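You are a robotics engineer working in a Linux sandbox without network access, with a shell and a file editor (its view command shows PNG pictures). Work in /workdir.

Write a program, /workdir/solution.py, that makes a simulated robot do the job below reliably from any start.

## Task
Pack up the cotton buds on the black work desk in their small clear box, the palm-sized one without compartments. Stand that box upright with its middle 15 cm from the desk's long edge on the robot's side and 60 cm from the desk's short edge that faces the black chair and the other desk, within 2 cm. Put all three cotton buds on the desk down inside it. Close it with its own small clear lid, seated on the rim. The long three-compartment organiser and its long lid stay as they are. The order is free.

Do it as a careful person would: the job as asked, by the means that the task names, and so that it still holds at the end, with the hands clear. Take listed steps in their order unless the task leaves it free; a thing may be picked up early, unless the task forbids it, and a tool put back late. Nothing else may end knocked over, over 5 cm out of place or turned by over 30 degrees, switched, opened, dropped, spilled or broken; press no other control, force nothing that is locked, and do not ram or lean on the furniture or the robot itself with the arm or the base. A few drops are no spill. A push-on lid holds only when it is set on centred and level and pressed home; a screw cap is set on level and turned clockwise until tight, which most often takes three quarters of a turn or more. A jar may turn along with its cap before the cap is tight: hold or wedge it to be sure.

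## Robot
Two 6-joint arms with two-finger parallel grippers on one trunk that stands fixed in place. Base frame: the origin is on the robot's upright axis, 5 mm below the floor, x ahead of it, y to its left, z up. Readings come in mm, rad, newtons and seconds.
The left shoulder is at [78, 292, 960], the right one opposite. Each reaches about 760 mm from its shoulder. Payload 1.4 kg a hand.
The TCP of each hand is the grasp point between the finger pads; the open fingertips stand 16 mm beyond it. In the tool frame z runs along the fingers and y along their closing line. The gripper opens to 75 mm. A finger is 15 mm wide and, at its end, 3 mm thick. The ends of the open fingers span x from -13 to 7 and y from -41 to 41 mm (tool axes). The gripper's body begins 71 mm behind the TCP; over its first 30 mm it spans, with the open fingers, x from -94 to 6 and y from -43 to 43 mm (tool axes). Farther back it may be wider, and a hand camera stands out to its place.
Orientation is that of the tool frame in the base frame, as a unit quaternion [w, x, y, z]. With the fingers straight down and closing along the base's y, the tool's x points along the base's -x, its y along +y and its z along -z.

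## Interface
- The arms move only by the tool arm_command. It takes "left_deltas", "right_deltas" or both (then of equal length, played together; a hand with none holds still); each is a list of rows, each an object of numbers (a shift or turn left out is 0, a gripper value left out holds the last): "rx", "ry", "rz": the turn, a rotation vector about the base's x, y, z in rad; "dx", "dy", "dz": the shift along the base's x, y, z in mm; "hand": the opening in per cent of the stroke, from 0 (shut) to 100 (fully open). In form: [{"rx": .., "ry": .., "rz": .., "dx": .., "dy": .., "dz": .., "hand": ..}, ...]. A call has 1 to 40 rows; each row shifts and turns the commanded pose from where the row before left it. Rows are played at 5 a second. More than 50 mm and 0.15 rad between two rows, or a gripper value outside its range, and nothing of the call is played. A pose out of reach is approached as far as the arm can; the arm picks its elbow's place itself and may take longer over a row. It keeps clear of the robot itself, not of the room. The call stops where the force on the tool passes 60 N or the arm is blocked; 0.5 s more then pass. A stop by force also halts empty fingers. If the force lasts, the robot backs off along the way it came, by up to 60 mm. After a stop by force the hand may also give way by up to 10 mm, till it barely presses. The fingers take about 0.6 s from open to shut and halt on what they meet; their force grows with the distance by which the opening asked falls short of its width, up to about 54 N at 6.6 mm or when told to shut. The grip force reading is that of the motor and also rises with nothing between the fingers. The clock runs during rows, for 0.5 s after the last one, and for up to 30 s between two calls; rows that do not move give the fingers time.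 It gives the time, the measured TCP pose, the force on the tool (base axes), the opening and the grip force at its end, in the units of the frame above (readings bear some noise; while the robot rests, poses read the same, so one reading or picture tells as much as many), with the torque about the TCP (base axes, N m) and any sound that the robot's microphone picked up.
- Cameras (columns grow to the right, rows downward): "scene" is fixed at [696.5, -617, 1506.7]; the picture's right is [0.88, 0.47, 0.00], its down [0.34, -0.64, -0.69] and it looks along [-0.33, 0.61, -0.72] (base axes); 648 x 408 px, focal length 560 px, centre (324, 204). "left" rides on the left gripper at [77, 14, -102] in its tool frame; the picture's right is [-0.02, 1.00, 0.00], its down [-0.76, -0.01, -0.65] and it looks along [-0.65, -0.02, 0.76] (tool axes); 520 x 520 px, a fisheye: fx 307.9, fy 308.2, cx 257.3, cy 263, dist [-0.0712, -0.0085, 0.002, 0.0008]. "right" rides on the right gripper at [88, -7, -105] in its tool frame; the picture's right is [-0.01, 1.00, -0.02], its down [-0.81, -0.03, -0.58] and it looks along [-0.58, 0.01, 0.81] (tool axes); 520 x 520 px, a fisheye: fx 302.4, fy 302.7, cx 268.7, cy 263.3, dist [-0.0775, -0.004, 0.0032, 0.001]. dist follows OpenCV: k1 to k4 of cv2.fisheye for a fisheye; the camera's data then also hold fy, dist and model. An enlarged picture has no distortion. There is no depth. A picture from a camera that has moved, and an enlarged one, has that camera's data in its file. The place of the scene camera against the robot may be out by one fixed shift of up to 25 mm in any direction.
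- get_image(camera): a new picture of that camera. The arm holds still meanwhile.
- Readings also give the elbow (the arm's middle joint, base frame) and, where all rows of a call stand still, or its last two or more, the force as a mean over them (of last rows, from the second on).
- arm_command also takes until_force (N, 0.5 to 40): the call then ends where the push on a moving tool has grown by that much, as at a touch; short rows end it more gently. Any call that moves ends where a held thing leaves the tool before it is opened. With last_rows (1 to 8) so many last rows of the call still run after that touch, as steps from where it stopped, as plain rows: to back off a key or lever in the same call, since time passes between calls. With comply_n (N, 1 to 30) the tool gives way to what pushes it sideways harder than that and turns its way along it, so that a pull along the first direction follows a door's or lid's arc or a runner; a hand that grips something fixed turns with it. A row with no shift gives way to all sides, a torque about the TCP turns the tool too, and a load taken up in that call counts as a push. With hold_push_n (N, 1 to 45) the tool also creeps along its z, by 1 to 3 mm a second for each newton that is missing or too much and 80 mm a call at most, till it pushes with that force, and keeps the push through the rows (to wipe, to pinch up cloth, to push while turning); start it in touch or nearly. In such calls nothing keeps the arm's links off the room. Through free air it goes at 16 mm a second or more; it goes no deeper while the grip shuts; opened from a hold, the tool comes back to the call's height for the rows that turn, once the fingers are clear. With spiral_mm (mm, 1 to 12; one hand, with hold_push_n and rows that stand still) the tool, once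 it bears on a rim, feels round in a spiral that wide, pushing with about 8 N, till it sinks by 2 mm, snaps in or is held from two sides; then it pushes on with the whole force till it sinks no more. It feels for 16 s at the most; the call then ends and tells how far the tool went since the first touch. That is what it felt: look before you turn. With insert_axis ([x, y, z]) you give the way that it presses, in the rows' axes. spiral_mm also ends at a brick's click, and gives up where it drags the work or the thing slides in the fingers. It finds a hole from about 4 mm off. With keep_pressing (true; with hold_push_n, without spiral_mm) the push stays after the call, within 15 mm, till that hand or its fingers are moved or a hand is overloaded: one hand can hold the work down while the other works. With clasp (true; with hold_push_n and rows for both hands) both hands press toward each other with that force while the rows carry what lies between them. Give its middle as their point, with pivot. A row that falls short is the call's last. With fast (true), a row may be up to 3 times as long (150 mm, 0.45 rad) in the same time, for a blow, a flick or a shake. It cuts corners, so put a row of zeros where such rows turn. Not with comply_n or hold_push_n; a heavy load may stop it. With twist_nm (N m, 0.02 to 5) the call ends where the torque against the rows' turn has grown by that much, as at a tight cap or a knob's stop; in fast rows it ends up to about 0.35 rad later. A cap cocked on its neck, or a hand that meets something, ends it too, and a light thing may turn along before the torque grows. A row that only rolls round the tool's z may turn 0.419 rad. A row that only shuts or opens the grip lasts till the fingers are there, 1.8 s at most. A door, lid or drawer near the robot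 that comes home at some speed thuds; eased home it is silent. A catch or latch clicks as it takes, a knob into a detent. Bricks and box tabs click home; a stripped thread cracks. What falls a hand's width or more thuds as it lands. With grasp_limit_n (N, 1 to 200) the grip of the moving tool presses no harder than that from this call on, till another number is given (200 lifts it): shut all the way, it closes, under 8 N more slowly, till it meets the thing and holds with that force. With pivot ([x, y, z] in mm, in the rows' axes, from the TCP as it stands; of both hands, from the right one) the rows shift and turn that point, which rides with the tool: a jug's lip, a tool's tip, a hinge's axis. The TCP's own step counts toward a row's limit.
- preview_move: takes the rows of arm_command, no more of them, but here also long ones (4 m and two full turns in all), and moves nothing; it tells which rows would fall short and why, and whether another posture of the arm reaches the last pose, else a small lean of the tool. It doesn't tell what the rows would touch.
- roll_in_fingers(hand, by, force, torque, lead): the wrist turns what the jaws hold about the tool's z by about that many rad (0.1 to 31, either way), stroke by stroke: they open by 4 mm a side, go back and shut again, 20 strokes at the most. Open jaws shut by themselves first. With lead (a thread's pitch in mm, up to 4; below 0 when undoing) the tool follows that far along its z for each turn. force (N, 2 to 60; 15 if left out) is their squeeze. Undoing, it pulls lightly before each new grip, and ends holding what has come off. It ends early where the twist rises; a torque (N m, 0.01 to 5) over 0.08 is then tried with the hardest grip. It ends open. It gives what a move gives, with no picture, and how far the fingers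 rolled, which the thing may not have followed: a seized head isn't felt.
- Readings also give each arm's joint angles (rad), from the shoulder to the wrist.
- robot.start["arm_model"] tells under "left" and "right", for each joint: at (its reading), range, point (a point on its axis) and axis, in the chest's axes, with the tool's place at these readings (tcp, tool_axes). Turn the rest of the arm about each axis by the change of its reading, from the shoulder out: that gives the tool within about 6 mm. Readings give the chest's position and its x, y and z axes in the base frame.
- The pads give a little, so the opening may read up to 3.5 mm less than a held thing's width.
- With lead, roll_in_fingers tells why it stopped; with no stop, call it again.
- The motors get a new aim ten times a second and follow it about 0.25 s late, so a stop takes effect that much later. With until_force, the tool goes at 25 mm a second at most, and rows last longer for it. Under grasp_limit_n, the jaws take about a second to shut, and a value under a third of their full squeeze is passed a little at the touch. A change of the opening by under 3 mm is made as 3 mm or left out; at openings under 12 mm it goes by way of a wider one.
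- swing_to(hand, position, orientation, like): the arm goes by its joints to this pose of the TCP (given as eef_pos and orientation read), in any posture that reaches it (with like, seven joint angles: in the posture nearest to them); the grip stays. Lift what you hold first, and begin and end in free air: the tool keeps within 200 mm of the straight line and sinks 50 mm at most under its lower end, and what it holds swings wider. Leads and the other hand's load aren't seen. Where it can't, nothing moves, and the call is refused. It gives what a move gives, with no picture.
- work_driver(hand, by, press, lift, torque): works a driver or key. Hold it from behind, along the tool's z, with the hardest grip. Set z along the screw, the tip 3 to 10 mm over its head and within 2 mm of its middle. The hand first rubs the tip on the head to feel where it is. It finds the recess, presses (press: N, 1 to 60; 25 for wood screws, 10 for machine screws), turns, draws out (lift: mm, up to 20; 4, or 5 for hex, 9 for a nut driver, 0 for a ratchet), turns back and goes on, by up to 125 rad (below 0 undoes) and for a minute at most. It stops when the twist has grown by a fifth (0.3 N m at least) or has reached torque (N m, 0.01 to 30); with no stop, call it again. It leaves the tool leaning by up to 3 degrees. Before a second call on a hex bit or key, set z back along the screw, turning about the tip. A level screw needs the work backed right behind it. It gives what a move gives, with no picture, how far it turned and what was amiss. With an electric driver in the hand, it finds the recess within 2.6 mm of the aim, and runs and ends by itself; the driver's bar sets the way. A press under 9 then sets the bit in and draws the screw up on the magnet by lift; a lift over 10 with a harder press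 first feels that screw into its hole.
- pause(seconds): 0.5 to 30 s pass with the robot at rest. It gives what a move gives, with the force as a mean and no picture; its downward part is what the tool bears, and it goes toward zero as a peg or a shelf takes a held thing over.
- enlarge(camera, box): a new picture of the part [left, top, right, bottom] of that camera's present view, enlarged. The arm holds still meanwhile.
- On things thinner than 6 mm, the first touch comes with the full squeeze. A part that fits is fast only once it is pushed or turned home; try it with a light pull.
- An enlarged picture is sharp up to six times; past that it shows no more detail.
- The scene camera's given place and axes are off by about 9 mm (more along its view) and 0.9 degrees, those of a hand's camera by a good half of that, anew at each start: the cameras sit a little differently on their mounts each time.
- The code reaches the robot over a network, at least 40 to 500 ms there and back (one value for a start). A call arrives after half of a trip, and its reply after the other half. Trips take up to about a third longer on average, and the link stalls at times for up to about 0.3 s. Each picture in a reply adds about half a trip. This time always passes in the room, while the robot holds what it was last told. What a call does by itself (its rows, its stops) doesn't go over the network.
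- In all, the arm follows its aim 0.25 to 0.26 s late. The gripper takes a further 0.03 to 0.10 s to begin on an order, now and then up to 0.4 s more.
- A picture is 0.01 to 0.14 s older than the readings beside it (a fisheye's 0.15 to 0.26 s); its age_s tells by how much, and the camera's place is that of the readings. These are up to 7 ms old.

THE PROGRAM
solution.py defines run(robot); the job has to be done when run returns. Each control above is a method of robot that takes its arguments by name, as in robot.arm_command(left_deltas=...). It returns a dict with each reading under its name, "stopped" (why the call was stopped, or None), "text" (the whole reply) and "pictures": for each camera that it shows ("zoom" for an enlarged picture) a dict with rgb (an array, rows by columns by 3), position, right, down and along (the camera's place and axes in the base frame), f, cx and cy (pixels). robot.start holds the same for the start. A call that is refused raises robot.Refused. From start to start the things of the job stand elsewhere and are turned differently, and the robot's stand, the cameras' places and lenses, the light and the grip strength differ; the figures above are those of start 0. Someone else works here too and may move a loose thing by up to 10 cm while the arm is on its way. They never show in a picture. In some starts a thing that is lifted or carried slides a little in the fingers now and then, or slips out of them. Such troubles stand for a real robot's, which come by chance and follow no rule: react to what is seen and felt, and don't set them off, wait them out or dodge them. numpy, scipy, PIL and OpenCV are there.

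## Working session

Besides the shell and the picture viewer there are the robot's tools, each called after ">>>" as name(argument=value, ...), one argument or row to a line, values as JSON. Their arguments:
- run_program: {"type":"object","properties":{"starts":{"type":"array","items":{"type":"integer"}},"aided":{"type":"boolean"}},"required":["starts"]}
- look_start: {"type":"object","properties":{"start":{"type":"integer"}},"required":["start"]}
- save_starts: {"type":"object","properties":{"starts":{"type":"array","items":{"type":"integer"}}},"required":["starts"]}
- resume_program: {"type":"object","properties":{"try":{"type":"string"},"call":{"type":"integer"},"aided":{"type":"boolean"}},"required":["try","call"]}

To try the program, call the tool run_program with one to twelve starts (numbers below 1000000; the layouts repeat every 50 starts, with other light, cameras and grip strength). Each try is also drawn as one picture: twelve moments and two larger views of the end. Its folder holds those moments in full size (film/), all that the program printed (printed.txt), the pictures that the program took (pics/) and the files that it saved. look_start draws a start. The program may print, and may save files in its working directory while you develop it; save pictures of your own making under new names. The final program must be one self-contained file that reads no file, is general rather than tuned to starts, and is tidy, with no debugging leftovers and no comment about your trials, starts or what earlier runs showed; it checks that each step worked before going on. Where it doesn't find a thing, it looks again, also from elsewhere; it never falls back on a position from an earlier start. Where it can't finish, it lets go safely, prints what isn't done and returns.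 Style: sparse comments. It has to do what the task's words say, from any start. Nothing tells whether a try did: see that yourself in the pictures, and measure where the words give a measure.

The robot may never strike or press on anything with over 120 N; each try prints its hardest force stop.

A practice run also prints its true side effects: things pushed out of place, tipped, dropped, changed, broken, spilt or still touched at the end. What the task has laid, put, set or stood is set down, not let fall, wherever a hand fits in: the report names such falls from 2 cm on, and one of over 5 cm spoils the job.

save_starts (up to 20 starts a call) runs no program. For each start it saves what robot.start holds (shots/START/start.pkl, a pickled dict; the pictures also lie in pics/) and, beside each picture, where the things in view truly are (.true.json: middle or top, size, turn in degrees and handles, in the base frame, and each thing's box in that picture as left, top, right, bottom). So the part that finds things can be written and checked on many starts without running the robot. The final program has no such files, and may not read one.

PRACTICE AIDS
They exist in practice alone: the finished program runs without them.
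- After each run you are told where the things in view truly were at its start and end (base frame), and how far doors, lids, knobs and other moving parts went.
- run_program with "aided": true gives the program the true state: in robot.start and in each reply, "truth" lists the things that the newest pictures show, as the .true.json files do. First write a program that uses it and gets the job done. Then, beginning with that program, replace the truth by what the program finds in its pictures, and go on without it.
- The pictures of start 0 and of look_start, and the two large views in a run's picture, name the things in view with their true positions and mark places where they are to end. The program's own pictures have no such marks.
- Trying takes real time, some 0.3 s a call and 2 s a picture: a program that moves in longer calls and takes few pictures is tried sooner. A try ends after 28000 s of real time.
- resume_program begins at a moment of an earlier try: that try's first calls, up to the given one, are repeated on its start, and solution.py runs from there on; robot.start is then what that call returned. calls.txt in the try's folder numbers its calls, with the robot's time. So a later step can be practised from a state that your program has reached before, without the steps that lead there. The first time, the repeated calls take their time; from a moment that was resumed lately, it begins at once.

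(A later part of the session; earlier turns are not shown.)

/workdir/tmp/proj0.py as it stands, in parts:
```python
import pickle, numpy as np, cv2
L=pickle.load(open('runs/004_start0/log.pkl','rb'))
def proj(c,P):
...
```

View /workdir/tmp/a.png

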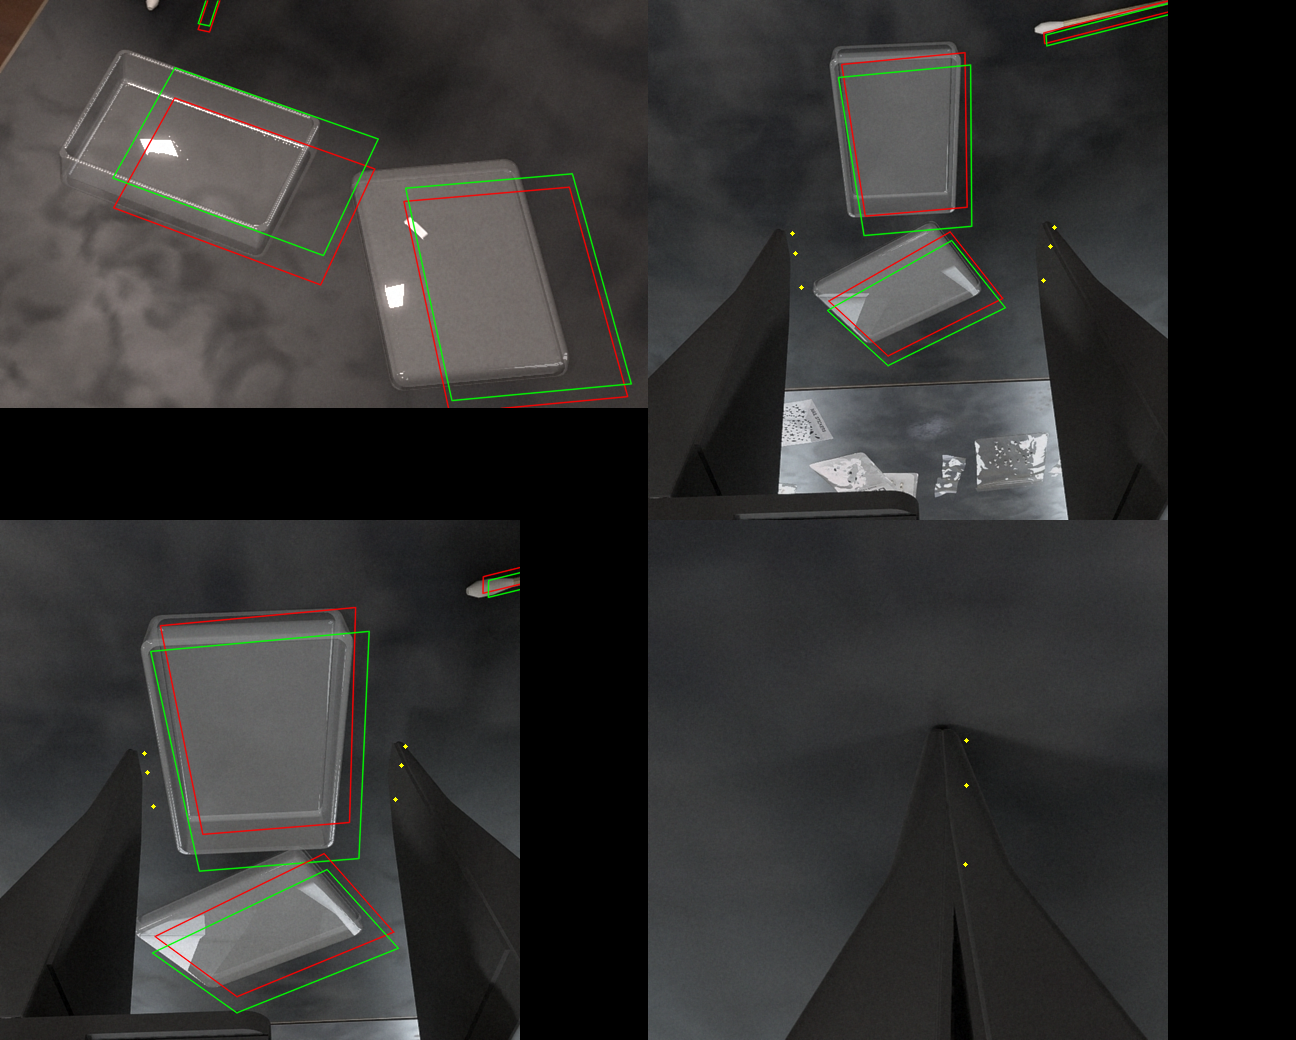

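```bash
cd /workdir; mkdir -p dev; cat > dev/base.py <<'E'
import pickle, time
import numpy as np
import cv2
from scipy.spatial.transform import Rotation as Rot

LOG=[]
class Rec:
    def __init__(s, robot):
        s.r=robot; s.last=robot.start; s.start=robot.start; s.Refused=robot.Refused; LOG.append(('start',{},robot.start))
    def __getattr__(s,n):
        def f(**k):
            out=getattr(s.r,n)(**k)
            LOG.append((n,k,out))
            if 'left_eef_pos' in out: s.last=out
            if out.get('stopped'): print('STOP',out['stopped'])
            return out
        return f
J=[0,1,3,4,5,6]
def pose(r,h):
    q=r[h+'_orientation']
    return np.array(r[h+'_eef_pos'],float),Rot.from_quat([q[1],q[2],q[3],q[0]]).as_matrix()
def rv(v): return Rot.from_rotvec(v).as_matrix()
DOWN=np.diag([-1.,1,-1])
def fk(m,q):
    R=np.eye(3); t=np.zeros(3)
    for j,qq in zip(J,q):
        a=np.array(m['axis'][j]); a=a/np.linalg.norm(a); p=np.array(m['point'][j])
        Rj=rv(a*(qq-m['at'][j]))
        t=t+R@(p-Rj@p); R=R@Rj
    return R@np.array(m['tcp'])+t+[0,0,960], R@np.array(m['tool_axes']).T
def ik(m,p,R,q):
    q=np.array(q,float); rng=np.array(m['range'])[J]; lo=rng[:,0]+.03; hi=rng[:,1]-.03; lo[2]=.35
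    for i in range(30):
        p0,R0=fk(m,q); e=np.r_[p-p0,Rot.from_matrix(R@R0.T).as_rotvec()*200]
        if np.abs(e).max()<.01: return q
        Jm=[]
        for k in range(6):
            d=q.copy(); d[k]+=1e-5; p1,R1=fk(m,d); Jm.append(np.r_[p1-p0,Rot.from_matrix(R1@R0.T).as_rotvec()*200]/1e-5)
        dq=np.linalg.solve(np.array(Jm).T,e); q=np.clip(q+dq*min(1,.4/np.abs(dq).max()),lo,hi)
    return None
def proj(c,P):
    P=np.atleast_2d(P)-c['position']; x,y,z=P@c['right'],P@c['down'],P@c['along']
    if c.get('model')=='fisheye':
        r=np.hypot(x,y); th=np.arctan2(r,z); k=c['dist']; td=th*(1+k[0]*th**2+k[1]*th**4+k[2]*th**6+k[3]*th**8)
        return np.c_[c['f']*td*x/r+c['cx'],c['fy']*td*y/r+c['cy']]
    return np.c_[c['f']*x/z+c['cx'],c['f']*y/z+c['cy']]
class Dev:
    def __init__(s,robot):
        s.rb=Rec(robot); s.cmd={h:pose(robot.start,h) for h in('left','right')}; s.model=robot.start['arm_model']
        s.truth={}
        for t in robot.start.get('truth',[]): s.truth.setdefault(t['name'],[]).append(t)
    def q(s,h): return np.array(s.rb.last[h+'_joint angles'])[J]
    def go(s,h,p,R=DOWN,hand=None,step=30,still=0,quiet=False,**kw):
        p=np.array(p,float); p0,R0=s.cmd[h]; d=p-p0; w=Rot.from_matrix(R@R0.T).as_rotvec()
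        n=int(max(1,np.ceil(np.linalg.norm(d)/step),np.ceil(np.linalg.norm(w)/0.12)))
        row=dict(zip(('dx','dy','dz','rx','ry','rz'),[float(v) for v in np.r_[d,w]/n]))
        if hand is not None: row['hand']=hand
        r=s.rb.arm_command(**{h+'_deltas':[row]*n+[{}]*still},**kw)
        s.cmd[h]=(p,R)
        pm,Rm=pose(r,h)
        if not quiet: print(len(LOG)-1,h,'cmd',np.round(p,1),'err',np.round(pm-p,1),np.round(np.degrees(Rot.from_matrix(Rm@R.T).as_rotvec()),2),'F',r[h+'_contact_force'],'w',r[h+'_grip_width'],r[h+'_gripper_force'])
        return r
    def pic(s,c): return s.rb.get_image(camera=c)['pictures'][c]
    def zoom(s,cam,c,P,rad):
        uv=proj(c,P)[0]; h=rad*c['f']/np.linalg.norm(np.array(P)-c['position']); H,W=c['rgb'].shape[:2]
        b=[max(0,uv[0]-h),max(0,uv[1]-h),min(W,uv[0]+h),min(H,uv[1]+h)]
        if b[2]-b[0]<10 or b[3]-b[1]<10: return None
        return s.rb.enlarge(camera=cam,box=[int(v) for v in b])['pictures']['zoom']
def run(robot):
    d=Dev(robot)
    try: main(d)
    finally: pickle.dump(LOG,open('log.pkl','wb'))
E
cat > dev/e2.py <<'E'
def main(d):
    rb=d.rb; box=np.array(d.truth['cotton bud box'][0]['centre']); lid=np.array(d.truth['cotton bud box lid'][0]['centre'])
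    sc=rb.start['pictures']['scene']
    for h,y in(('right',-300),('left',300)):
        for tilt in (-1.1,0.6):
            R=rv([0,tilt,0])@DOWN
            p=[480,y,1100] if tilt<0 else [260,y,960]
            if ik(d.model[h],np.array(p),R,d.q(h)) is None: print('no ik',p); continue
            for hand in (100,50,0):
                d.go(h,p,R,hand=hand,still=4); c=d.pic(h); pm,Rm=pose(rb.last,h)
                d.zoom(h,c,pm+Rm@[0,0,8],60)
                if hand==100:
                    for sg in(-1,1): d.zoom(h,c,pm+Rm@[0,sg*38,10],18)
                if hand==0: d.zoom(h,c,pm+Rm@[0,0,10],18)
        d.go(h,[300,y,960],hand=100)
    for yaw in (0,1.2):
        for hand in (100,0):
            R=rv([0,0,yaw])@rv([0,-0.0,0])@DOWN
            d.go('right',[450,-230,830],R,hand=hand,still=4); pm,Rm=pose(rb.last,'right'); d.zoom('scene',sc,pm+Rm@[-15,0,-25],70)
    d.go('right',[440,-230,880],hand=100)
    for name,P,off in(('box',box,[10,0,35]),('lid',lid,[-60,0,35])):
        for tilt in (0,-0.4):
            R=rv([0,tilt,0])@DOWN
            p=P+off+[-20 if tilt else 0,0,0]
            if ik(d.model['right'],p,R,d.q('right')) is None: print('no ik',p); continue
            d.go('right',p,R,still=2); c=d.pic('right'); d.zoom('right',c,P,65)
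            t=d.truth['cotton bud '+('box' if name=='box' else 'box lid')][0]; a=np.radians(t['yaw']); u=np.array([np.cos(a),np.sin(a),0]); v=np.array([-u[1],u[0],0])
            for i,j in((1,1),(1,-1),(-1,-1),(-1,1)): d.zoom('right',c,P+u*i*t['size'][0]/2+v*j*t['size'][1]/2,25)
    d.go('right',[440,-230,900])
E
cat dev/base.py dev/e2.py > solution.py
```

```text
(no output)
```

>>> run_program(
  starts=[0],
  aided=true,
)

```text
start 0: the program ran to its end; ended at 51 s after 57 calls; force stops 0; side effects: none; picture: runs/005_start0/film.png
truly, at the start (base frame, mm): cotton bud box middle [475.0, -127.0, 765.0], turned 4.0 degrees; work desk top [731.0, 139.0, 755.0], turned -87.0 degrees; cotton bud middle [407.0, 264.0, 757.0], turned -177.0 degrees; cotton bud middle [415.0, -27.0, 757.0], turned -77.0 degrees; cotton bud middle [514.0, 349.0, 757.0], turned 104.0 degrees; cotton bud box lid middle [588.0, -124.0, 760.0], turned -56.0 degrees
truly, at the end (base frame, mm): cotton bud box middle [475.0, -127.0, 765.0], turned 4.0 degrees; work desk top [731.0, 139.0, 755.0], turned -87.0 degrees; cotton bud middle [407.0, 264.0, 757.0], turned -177.0 degrees; cotton bud middle [415.0, -27.0, 757.0], turned -77.0 degrees; cotton bud middle [514.0, 349.0, 757.0], turned 104.0 degrees; cotton bud box lid middle [588.0, -124.0, 760.0], turned -56.0 degrees; nail sticker sheet middle [758.0, -224.0, 756.0], its own corners [[738.0, -272.0, 755.0], [798.0, -257.0, 755.0], [778.0, -177.0, 755.0], [718.0, -192.0, 755.0]], 100% lying open; practice tile middle [598.0, 455.0, 760.0], turned 40.0 degrees; beige cloth middle [807.0, -366.0, 761.0], its own corners [[889.0, -280.0, 763.0], [883.0, -295.0, 766.0], [883.0, -320.0, 770.0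], [885.0, -280.0, 760.0]], 26% lying open; black bead pouch middle [844.0, -157.0, 762.0]
truly, parts that move: sixty second key slides from 0 (shut) to 2 (open) mm: -0 at the start, -0 to -0 on the way, -0 at the end
1 right cmd [ 480. -300. 1100.] err [-1.1 -0.4 -0.7] [0.04 0.51 0.16] F [0.9, -1.0, 2.2] w 74.9 0.0
6 right cmd [ 480. -300. 1100.] err [-1.1 -0.6 -0.7] [0.1  0.51 0.06] F [2.1, -0.3, 1.3] w 38.0 0.1
9 right cmd [ 480. -300. 1100.] err [-0.6 -0.5 -0.3] [-0.06  0.35  0.1 ] F [2.0, -0.9, 2.6] w 0.0 41.2
no ik [260, -300, 960]
13 right cmd [ 300. -300.  960.] err [ 2.9 -0.6  3. ] [-0.23 -0.92  0.11] F [2.9, -0.9, 2.9] w 74.9 0.0
14 left cmd [ 480.  300. 1100.] err [ 0.6 -1.3 -1.7] [-0.1   0.45 -0.06] F [3.0, -0.8, 1.7] w 74.9 0.1
19 left cmd [ 480.  300. 1100.] err [ 0.5 -1.2 -2. ] [-0.1   0.45 -0.06] F [2.5, -0.8, 2.9] w 38.0 0.2
22 left cmd [ 480.  300. 1100.] err [ 0.5 -1.4 -2. ] [0.   0.45 0.  ] F [2.2, -0.4, 2.1] w 0.0 41.8
no ik [260, 300, 960]
26 left cmd [300. 300. 960.] err [ 2.1 -0.2  3. ] [-0.11 -1.03 -0.11] F [-2.4, 0.4, -0.8] w 74.9 0.1
27 right cmd [ 450. -230.  830.] err [-2.3 -2.   2.6] [-0.11  0.11  0.34] F [-5.0, -1.6, 0.9] w 74.9 0.0
29 right cmd [ 450. -230.  830.] err [-1.3 -1.7  2. ] [-0.11  0.11 -0.11] F [-4.8, -2.2, 0.2] w 0.0 38.6
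31 right cmd [ 450. -230.  830.] err [-0.2 -1.6 -3.8] [-0.29  0.63 -0.52] F [3.1, 0.3, -1.1] w 74.9 0.0
33 right cmd [ 450. -230.  830.] err [-0.2 -1.2 -3.9] [-0.23  0.54 -0.36] F [2.9, 0.7, -0.2] w 0.0 41.9
35 right cmd [ 440. -230.  880.] err [-1.8  1.2 -7. ] [-0.11  0.57  0.57] F [2.2, 1.3, -1.9] w 74.9 0.1
36 right cmd [ 485. -127.  800.] err [0.1 0.1 4. ] [ 0.23 -0.34  0.34] F [-10.2, -4.7, -0.3] w 74.9 0.1
43 right cmd [ 465. -127.  800.] err [-1.3 -0.8 -4.3] [-0.11  0.77 -0.02] F [4.8, 1.4, -0.6] w 74.9 0.1
no ik [ 528. -124.  795.]
50 right cmd [ 508. -124.  795.] err [-0.1  2.   3.9] [ 0.07 -0.62 -0.34] F [-5.7, -2.1, 1.1] w 74.9 0.0
57 right cmd [ 440. -230.  900.] err [-0.6  0.3 -6. ] [-0.57  0.57  0.11] F [2.1, 0.6, -0.8] w 74.9 0.1
```

```bash
cd /workdir; cat > tmp/lm.py <<'E'
# lm.py run cols scale idx...
import sys, cv2, numpy as np, pickle, glob
d=sorted(glob.glob('runs/%s*'%sys.argv[1]))[0]
L=pickle.load(open(d+'/log.pkl','rb')); cols=int(sys.argv[2]); sc=float(sys.argv[3]); ims=[]
for a in sys.argv[4:]:
    g=1
    if a.endswith('g'): a=a[:-1]; g=.6
    p=list(L[int(a)][2]['pictures'].values())[0]
    im=p['rgb'] if isinstance(p['rgb'],np.ndarray) else cv2.imdecode(np.frombuffer(p['rgb'],np.uint8),1)
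    im=np.uint8((im[:,:,::-1]/255.)**g*255)
    im=cv2.resize(im,None,fx=sc,fy=sc,interpolation=cv2.INTER_AREA); cv2.putText(im,a,(3,14),0,.5,(0,255,255),1); ims.append(im)
H=max(i.shape[0] for i in ims); W=max(i.shape[1] for i in ims)
ims=[cv2.copyMakeBorder(i,0,H-i.shape[0],0,W-i.shape[1],0) for i in ims]
while len(ims)%cols: ims.append(np.zeros_like(ims[0]))
cv2.imwrite('tmp/a.png',np.vstack([np.hstack(ims[i:i+cols]) for i in range(0,len(ims),cols)]))
E
python3 tmp/lm.py 005 4 0.7 2 3 4 5 10 11 12 16 28g 30g 32g 34g; cp tmp/a.png tmp/b.png;  python3 tmp/lm.py 005 3 0.9 45g 46g 47g 52g 54g 55g
```

```text
(no output)
```

View /workdir/tmp/b.png

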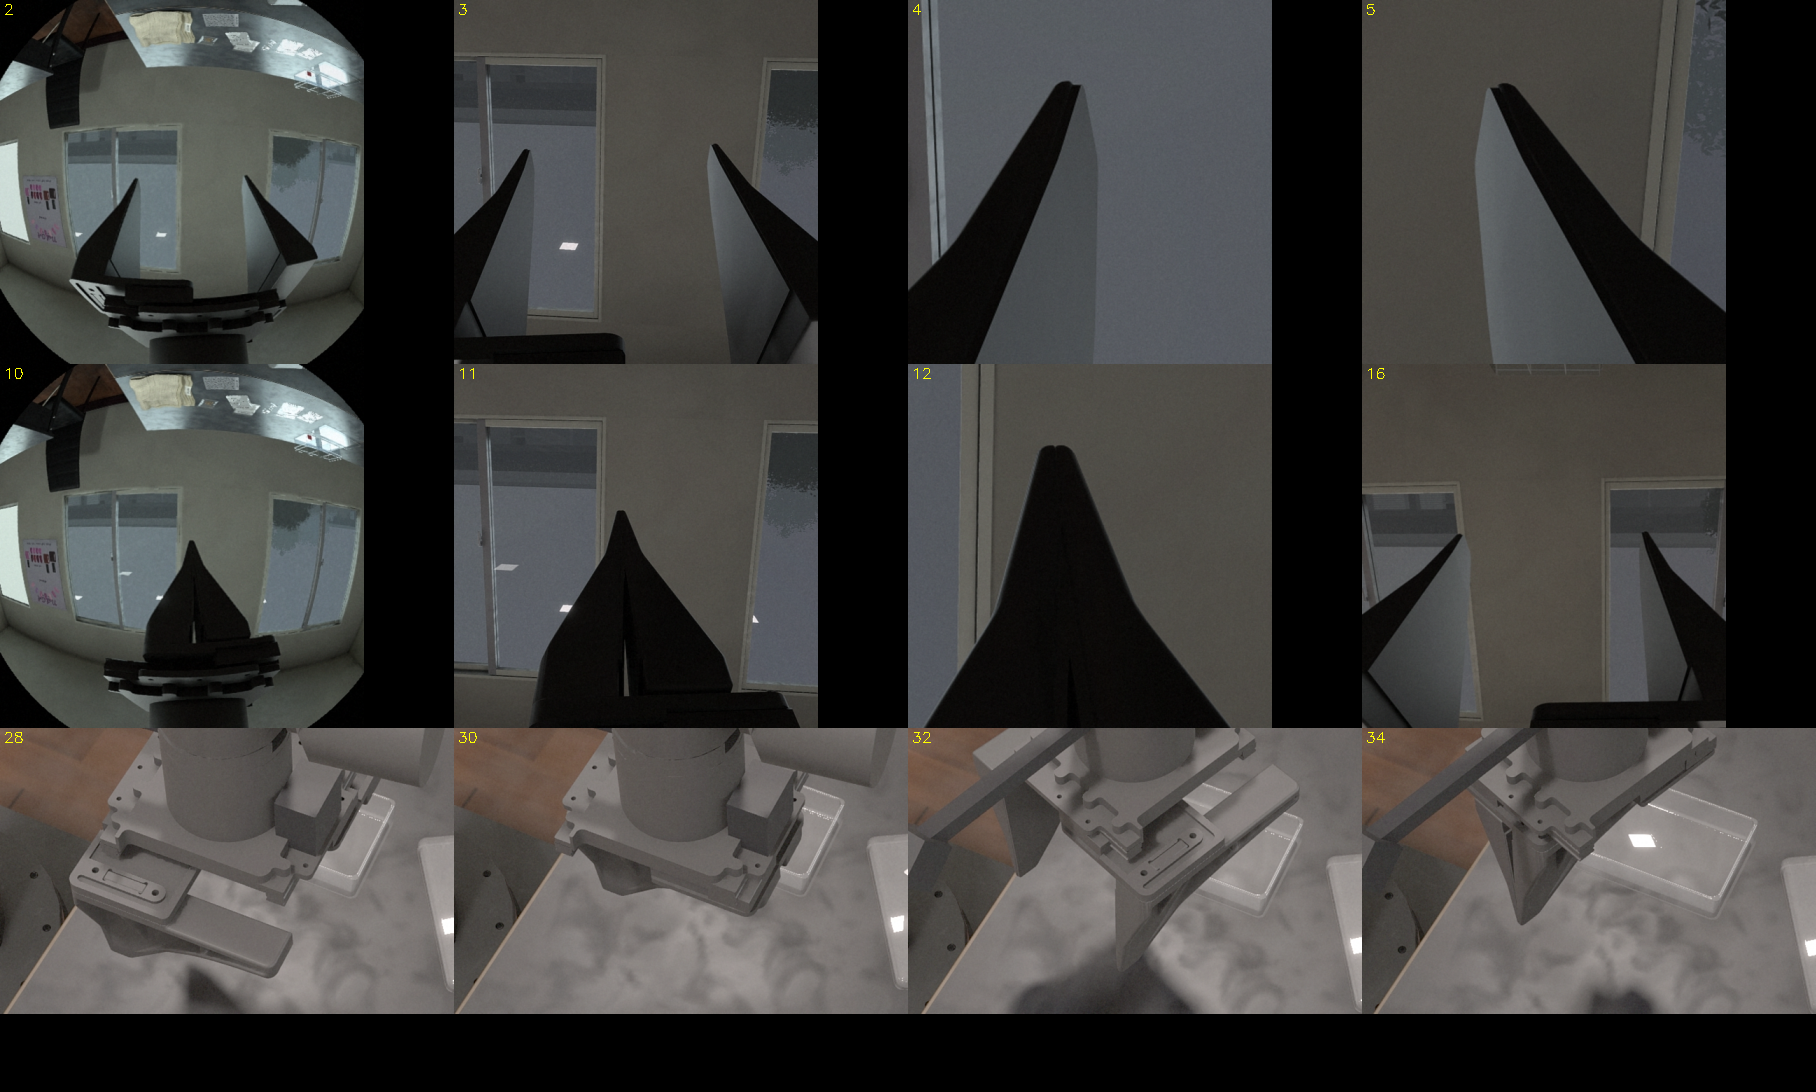

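View /workdir/tmp/a.png

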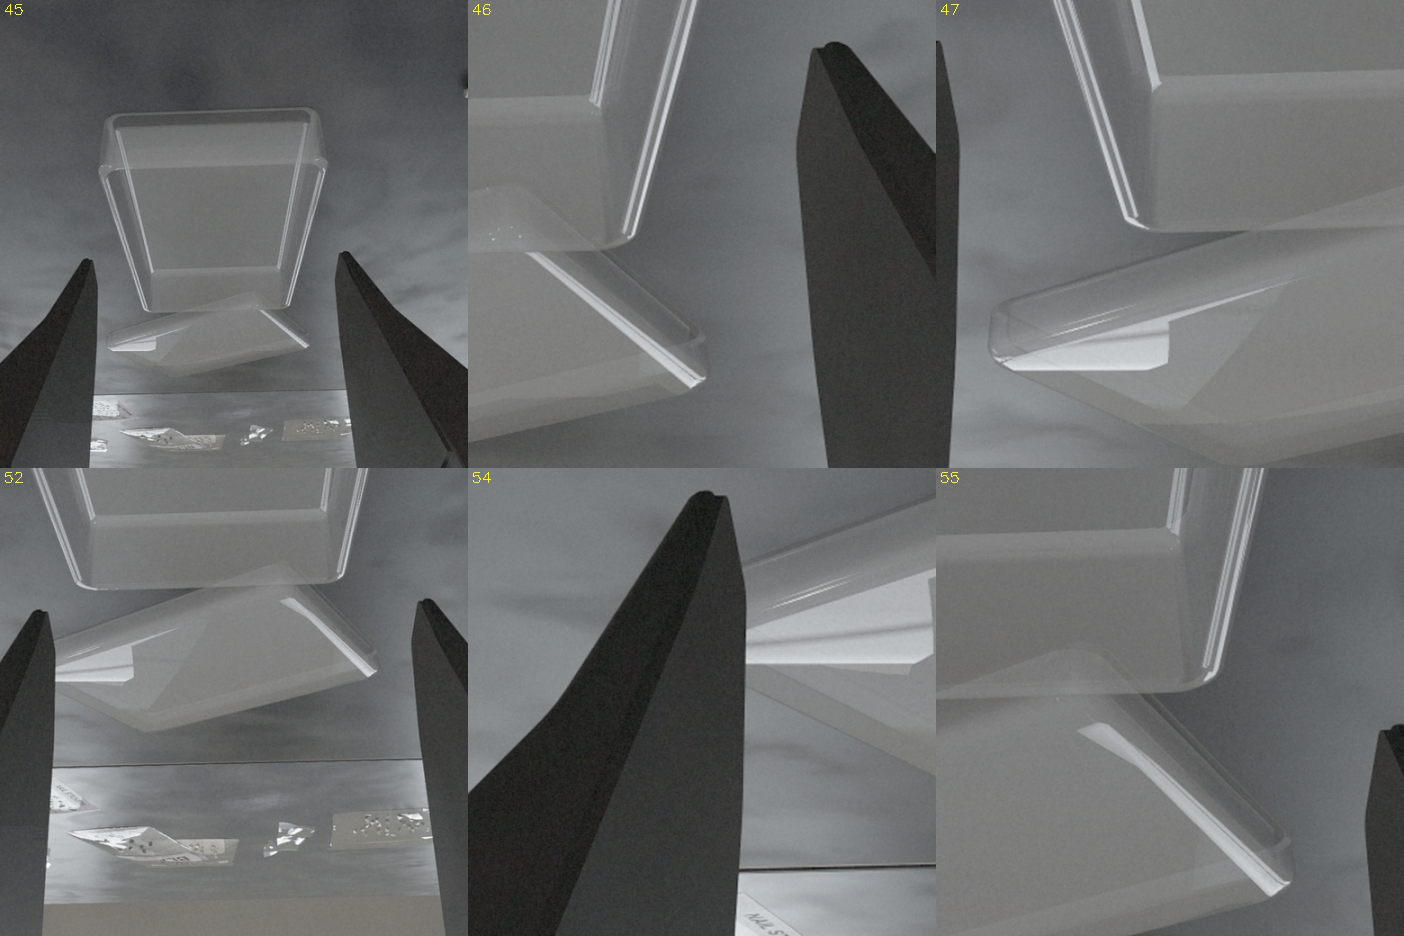

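```bash
cd /workdir; cat > tmp/lm2.py <<'E'
# lm2.py run cols scale idx... (contrast stretched)
import sys, cv2, numpy as np, pickle, glob
d=sorted(glob.glob('runs/%s*'%sys.argv[1]))[0]
L=pickle.load(open(d+'/log.pkl','rb')); cols=int(sys.argv[2]); sc=float(sys.argv[3]); ims=[]
for a in sys.argv[4:]:
    p=list(L[int(a)][2]['pictures'].values())[0]
    im=p['rgb'][:,:,::-1].astype(np.float32); im=cv2.GaussianBlur(im,(0,0),.7)
    lo,hi=np.percentile(im,[1,99]); im=np.uint8(np.clip((im-lo)/(hi-lo),0,1)*255)
    im=cv2.resize(im,None,fx=sc,fy=sc,interpolation=cv2.INTER_AREA); cv2.putText(im,a,(3,14),0,.5,(0,255,255),1); ims.append(im)
H=max(i.shape[0] for i in ims); W=max(i.shape[1] for i in ims)
ims=[cv2.copyMakeBorder(i,0,H-i.shape[0],0,W-i.shape[1],0) for i in ims]
while len(ims)%cols: ims.append(np.zeros_like(ims[0]))
cv2.imwrite('tmp/a.png',np.vstack([np.hstack(ims[i:i+cols]) for i in range(0,len(ims),cols)]))
E
python3 tmp/lm2.py 005 3 1 38 39 41
```

```text
(no output)
```

View /workdir/tmp/a.png

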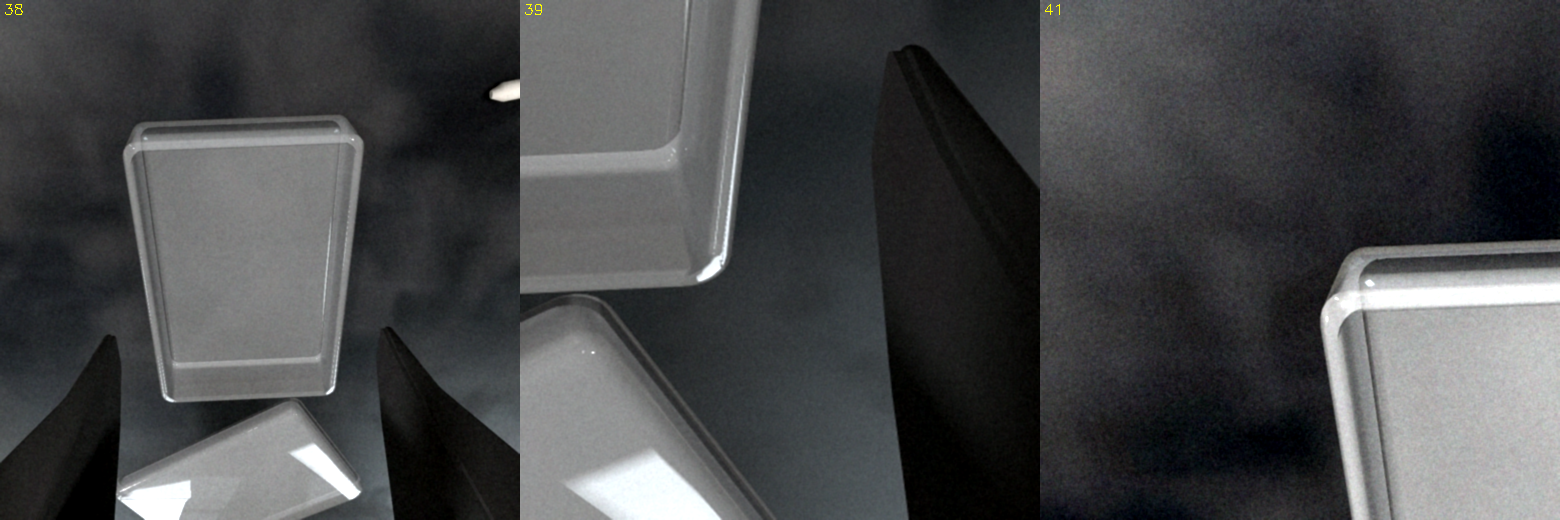

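```bash
cd /workdir; cat > dev/e3.py <<'E'
def main(d):
    rb=d.rb; rng=np.random.default_rng(int(rb.start['left_eef_pos'][1]*10))
    things=[(n,np.array(t['centre'])) for n in('cotton bud box','cotton bud box lid','cotton bud') for t in d.truth[n]]
    zd=d.truth['work desk'][0]['top'][2]
    for h,y in(('right',-330),('left',330)):
        R=rv([0,-1.1,0])@DOWN
        for hand in (100,0):
            d.go(h,[480,y,1100],R,hand=hand,still=4); c=d.pic(h); pm,Rm=pose(rb.last,h)
            d.zoom(h,c,pm+Rm@[0,0,8],55)
            if hand==100:
                for sg in(-1,1): d.zoom(h,c,pm+Rm@[0,sg*38,8],22)
            if hand==0: d.zoom(h,c,pm+Rm@[0,0,8],22)
        d.go(h,[250,y*1.35,1000],hand=100)
    d.pic('scene')
    for b in([0,0,324,204],[324,0,648,204],[0,204,324,408],[324,204,648,408]): rb.enlarge(camera='scene',box=b)
    for h,sg in(('right',-1),('left',1)):
        n=0
        while n<18:
            if n%2==0:
                P=things[rng.choice([0,0,1,1,2,3,4])][1]+[rng.normal(0,15),rng.normal(0,15),rng.uniform(55,110)]
            else: P=np.array([rng.uniform(340,600),sg*rng.uniform(-80,380),zd+rng.uniform(70,260)])
            az=np.arctan2(P[1]-sg*300,P[0]-60)
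            R=rv([0,0,az])@rv([0,-rng.uniform(0,.4)*(rng.random()<.5),0])@rv([0,0,rng.uniform(-1.7,1.7)*(rng.random()<.7)])@DOWN
            q=ik(d.model[h],P,R,d.q(h))
            if q is None: continue
            p0,R0=d.cmd[h]; w=Rot.from_matrix(R@R0.T).as_rotvec()
            if any(ik(d.model[h],p0+(P-p0)*s,rv(w*s)@R0,d.q(h)) is None for s in(.25,.5,.75)) or np.linalg.norm(w)>2.6: continue
            d.go(h,P,R,still=2,step=40); c=d.pic(h); n+=1
            for name,T in things:
                uv=proj(c,T)[0]
                if np.hypot(*(uv-260))<235 and uv[1]<400: d.zoom(h,c,T,75 if 'box' in name else 60)
        d.go(h,d.cmd[h][0]*[0,0,0]+[300,sg*300,950]); d.go(h,[250,sg*450,1000])
E
cat dev/base.py dev/e3.py > solution.py
```

```text
(no output)
```

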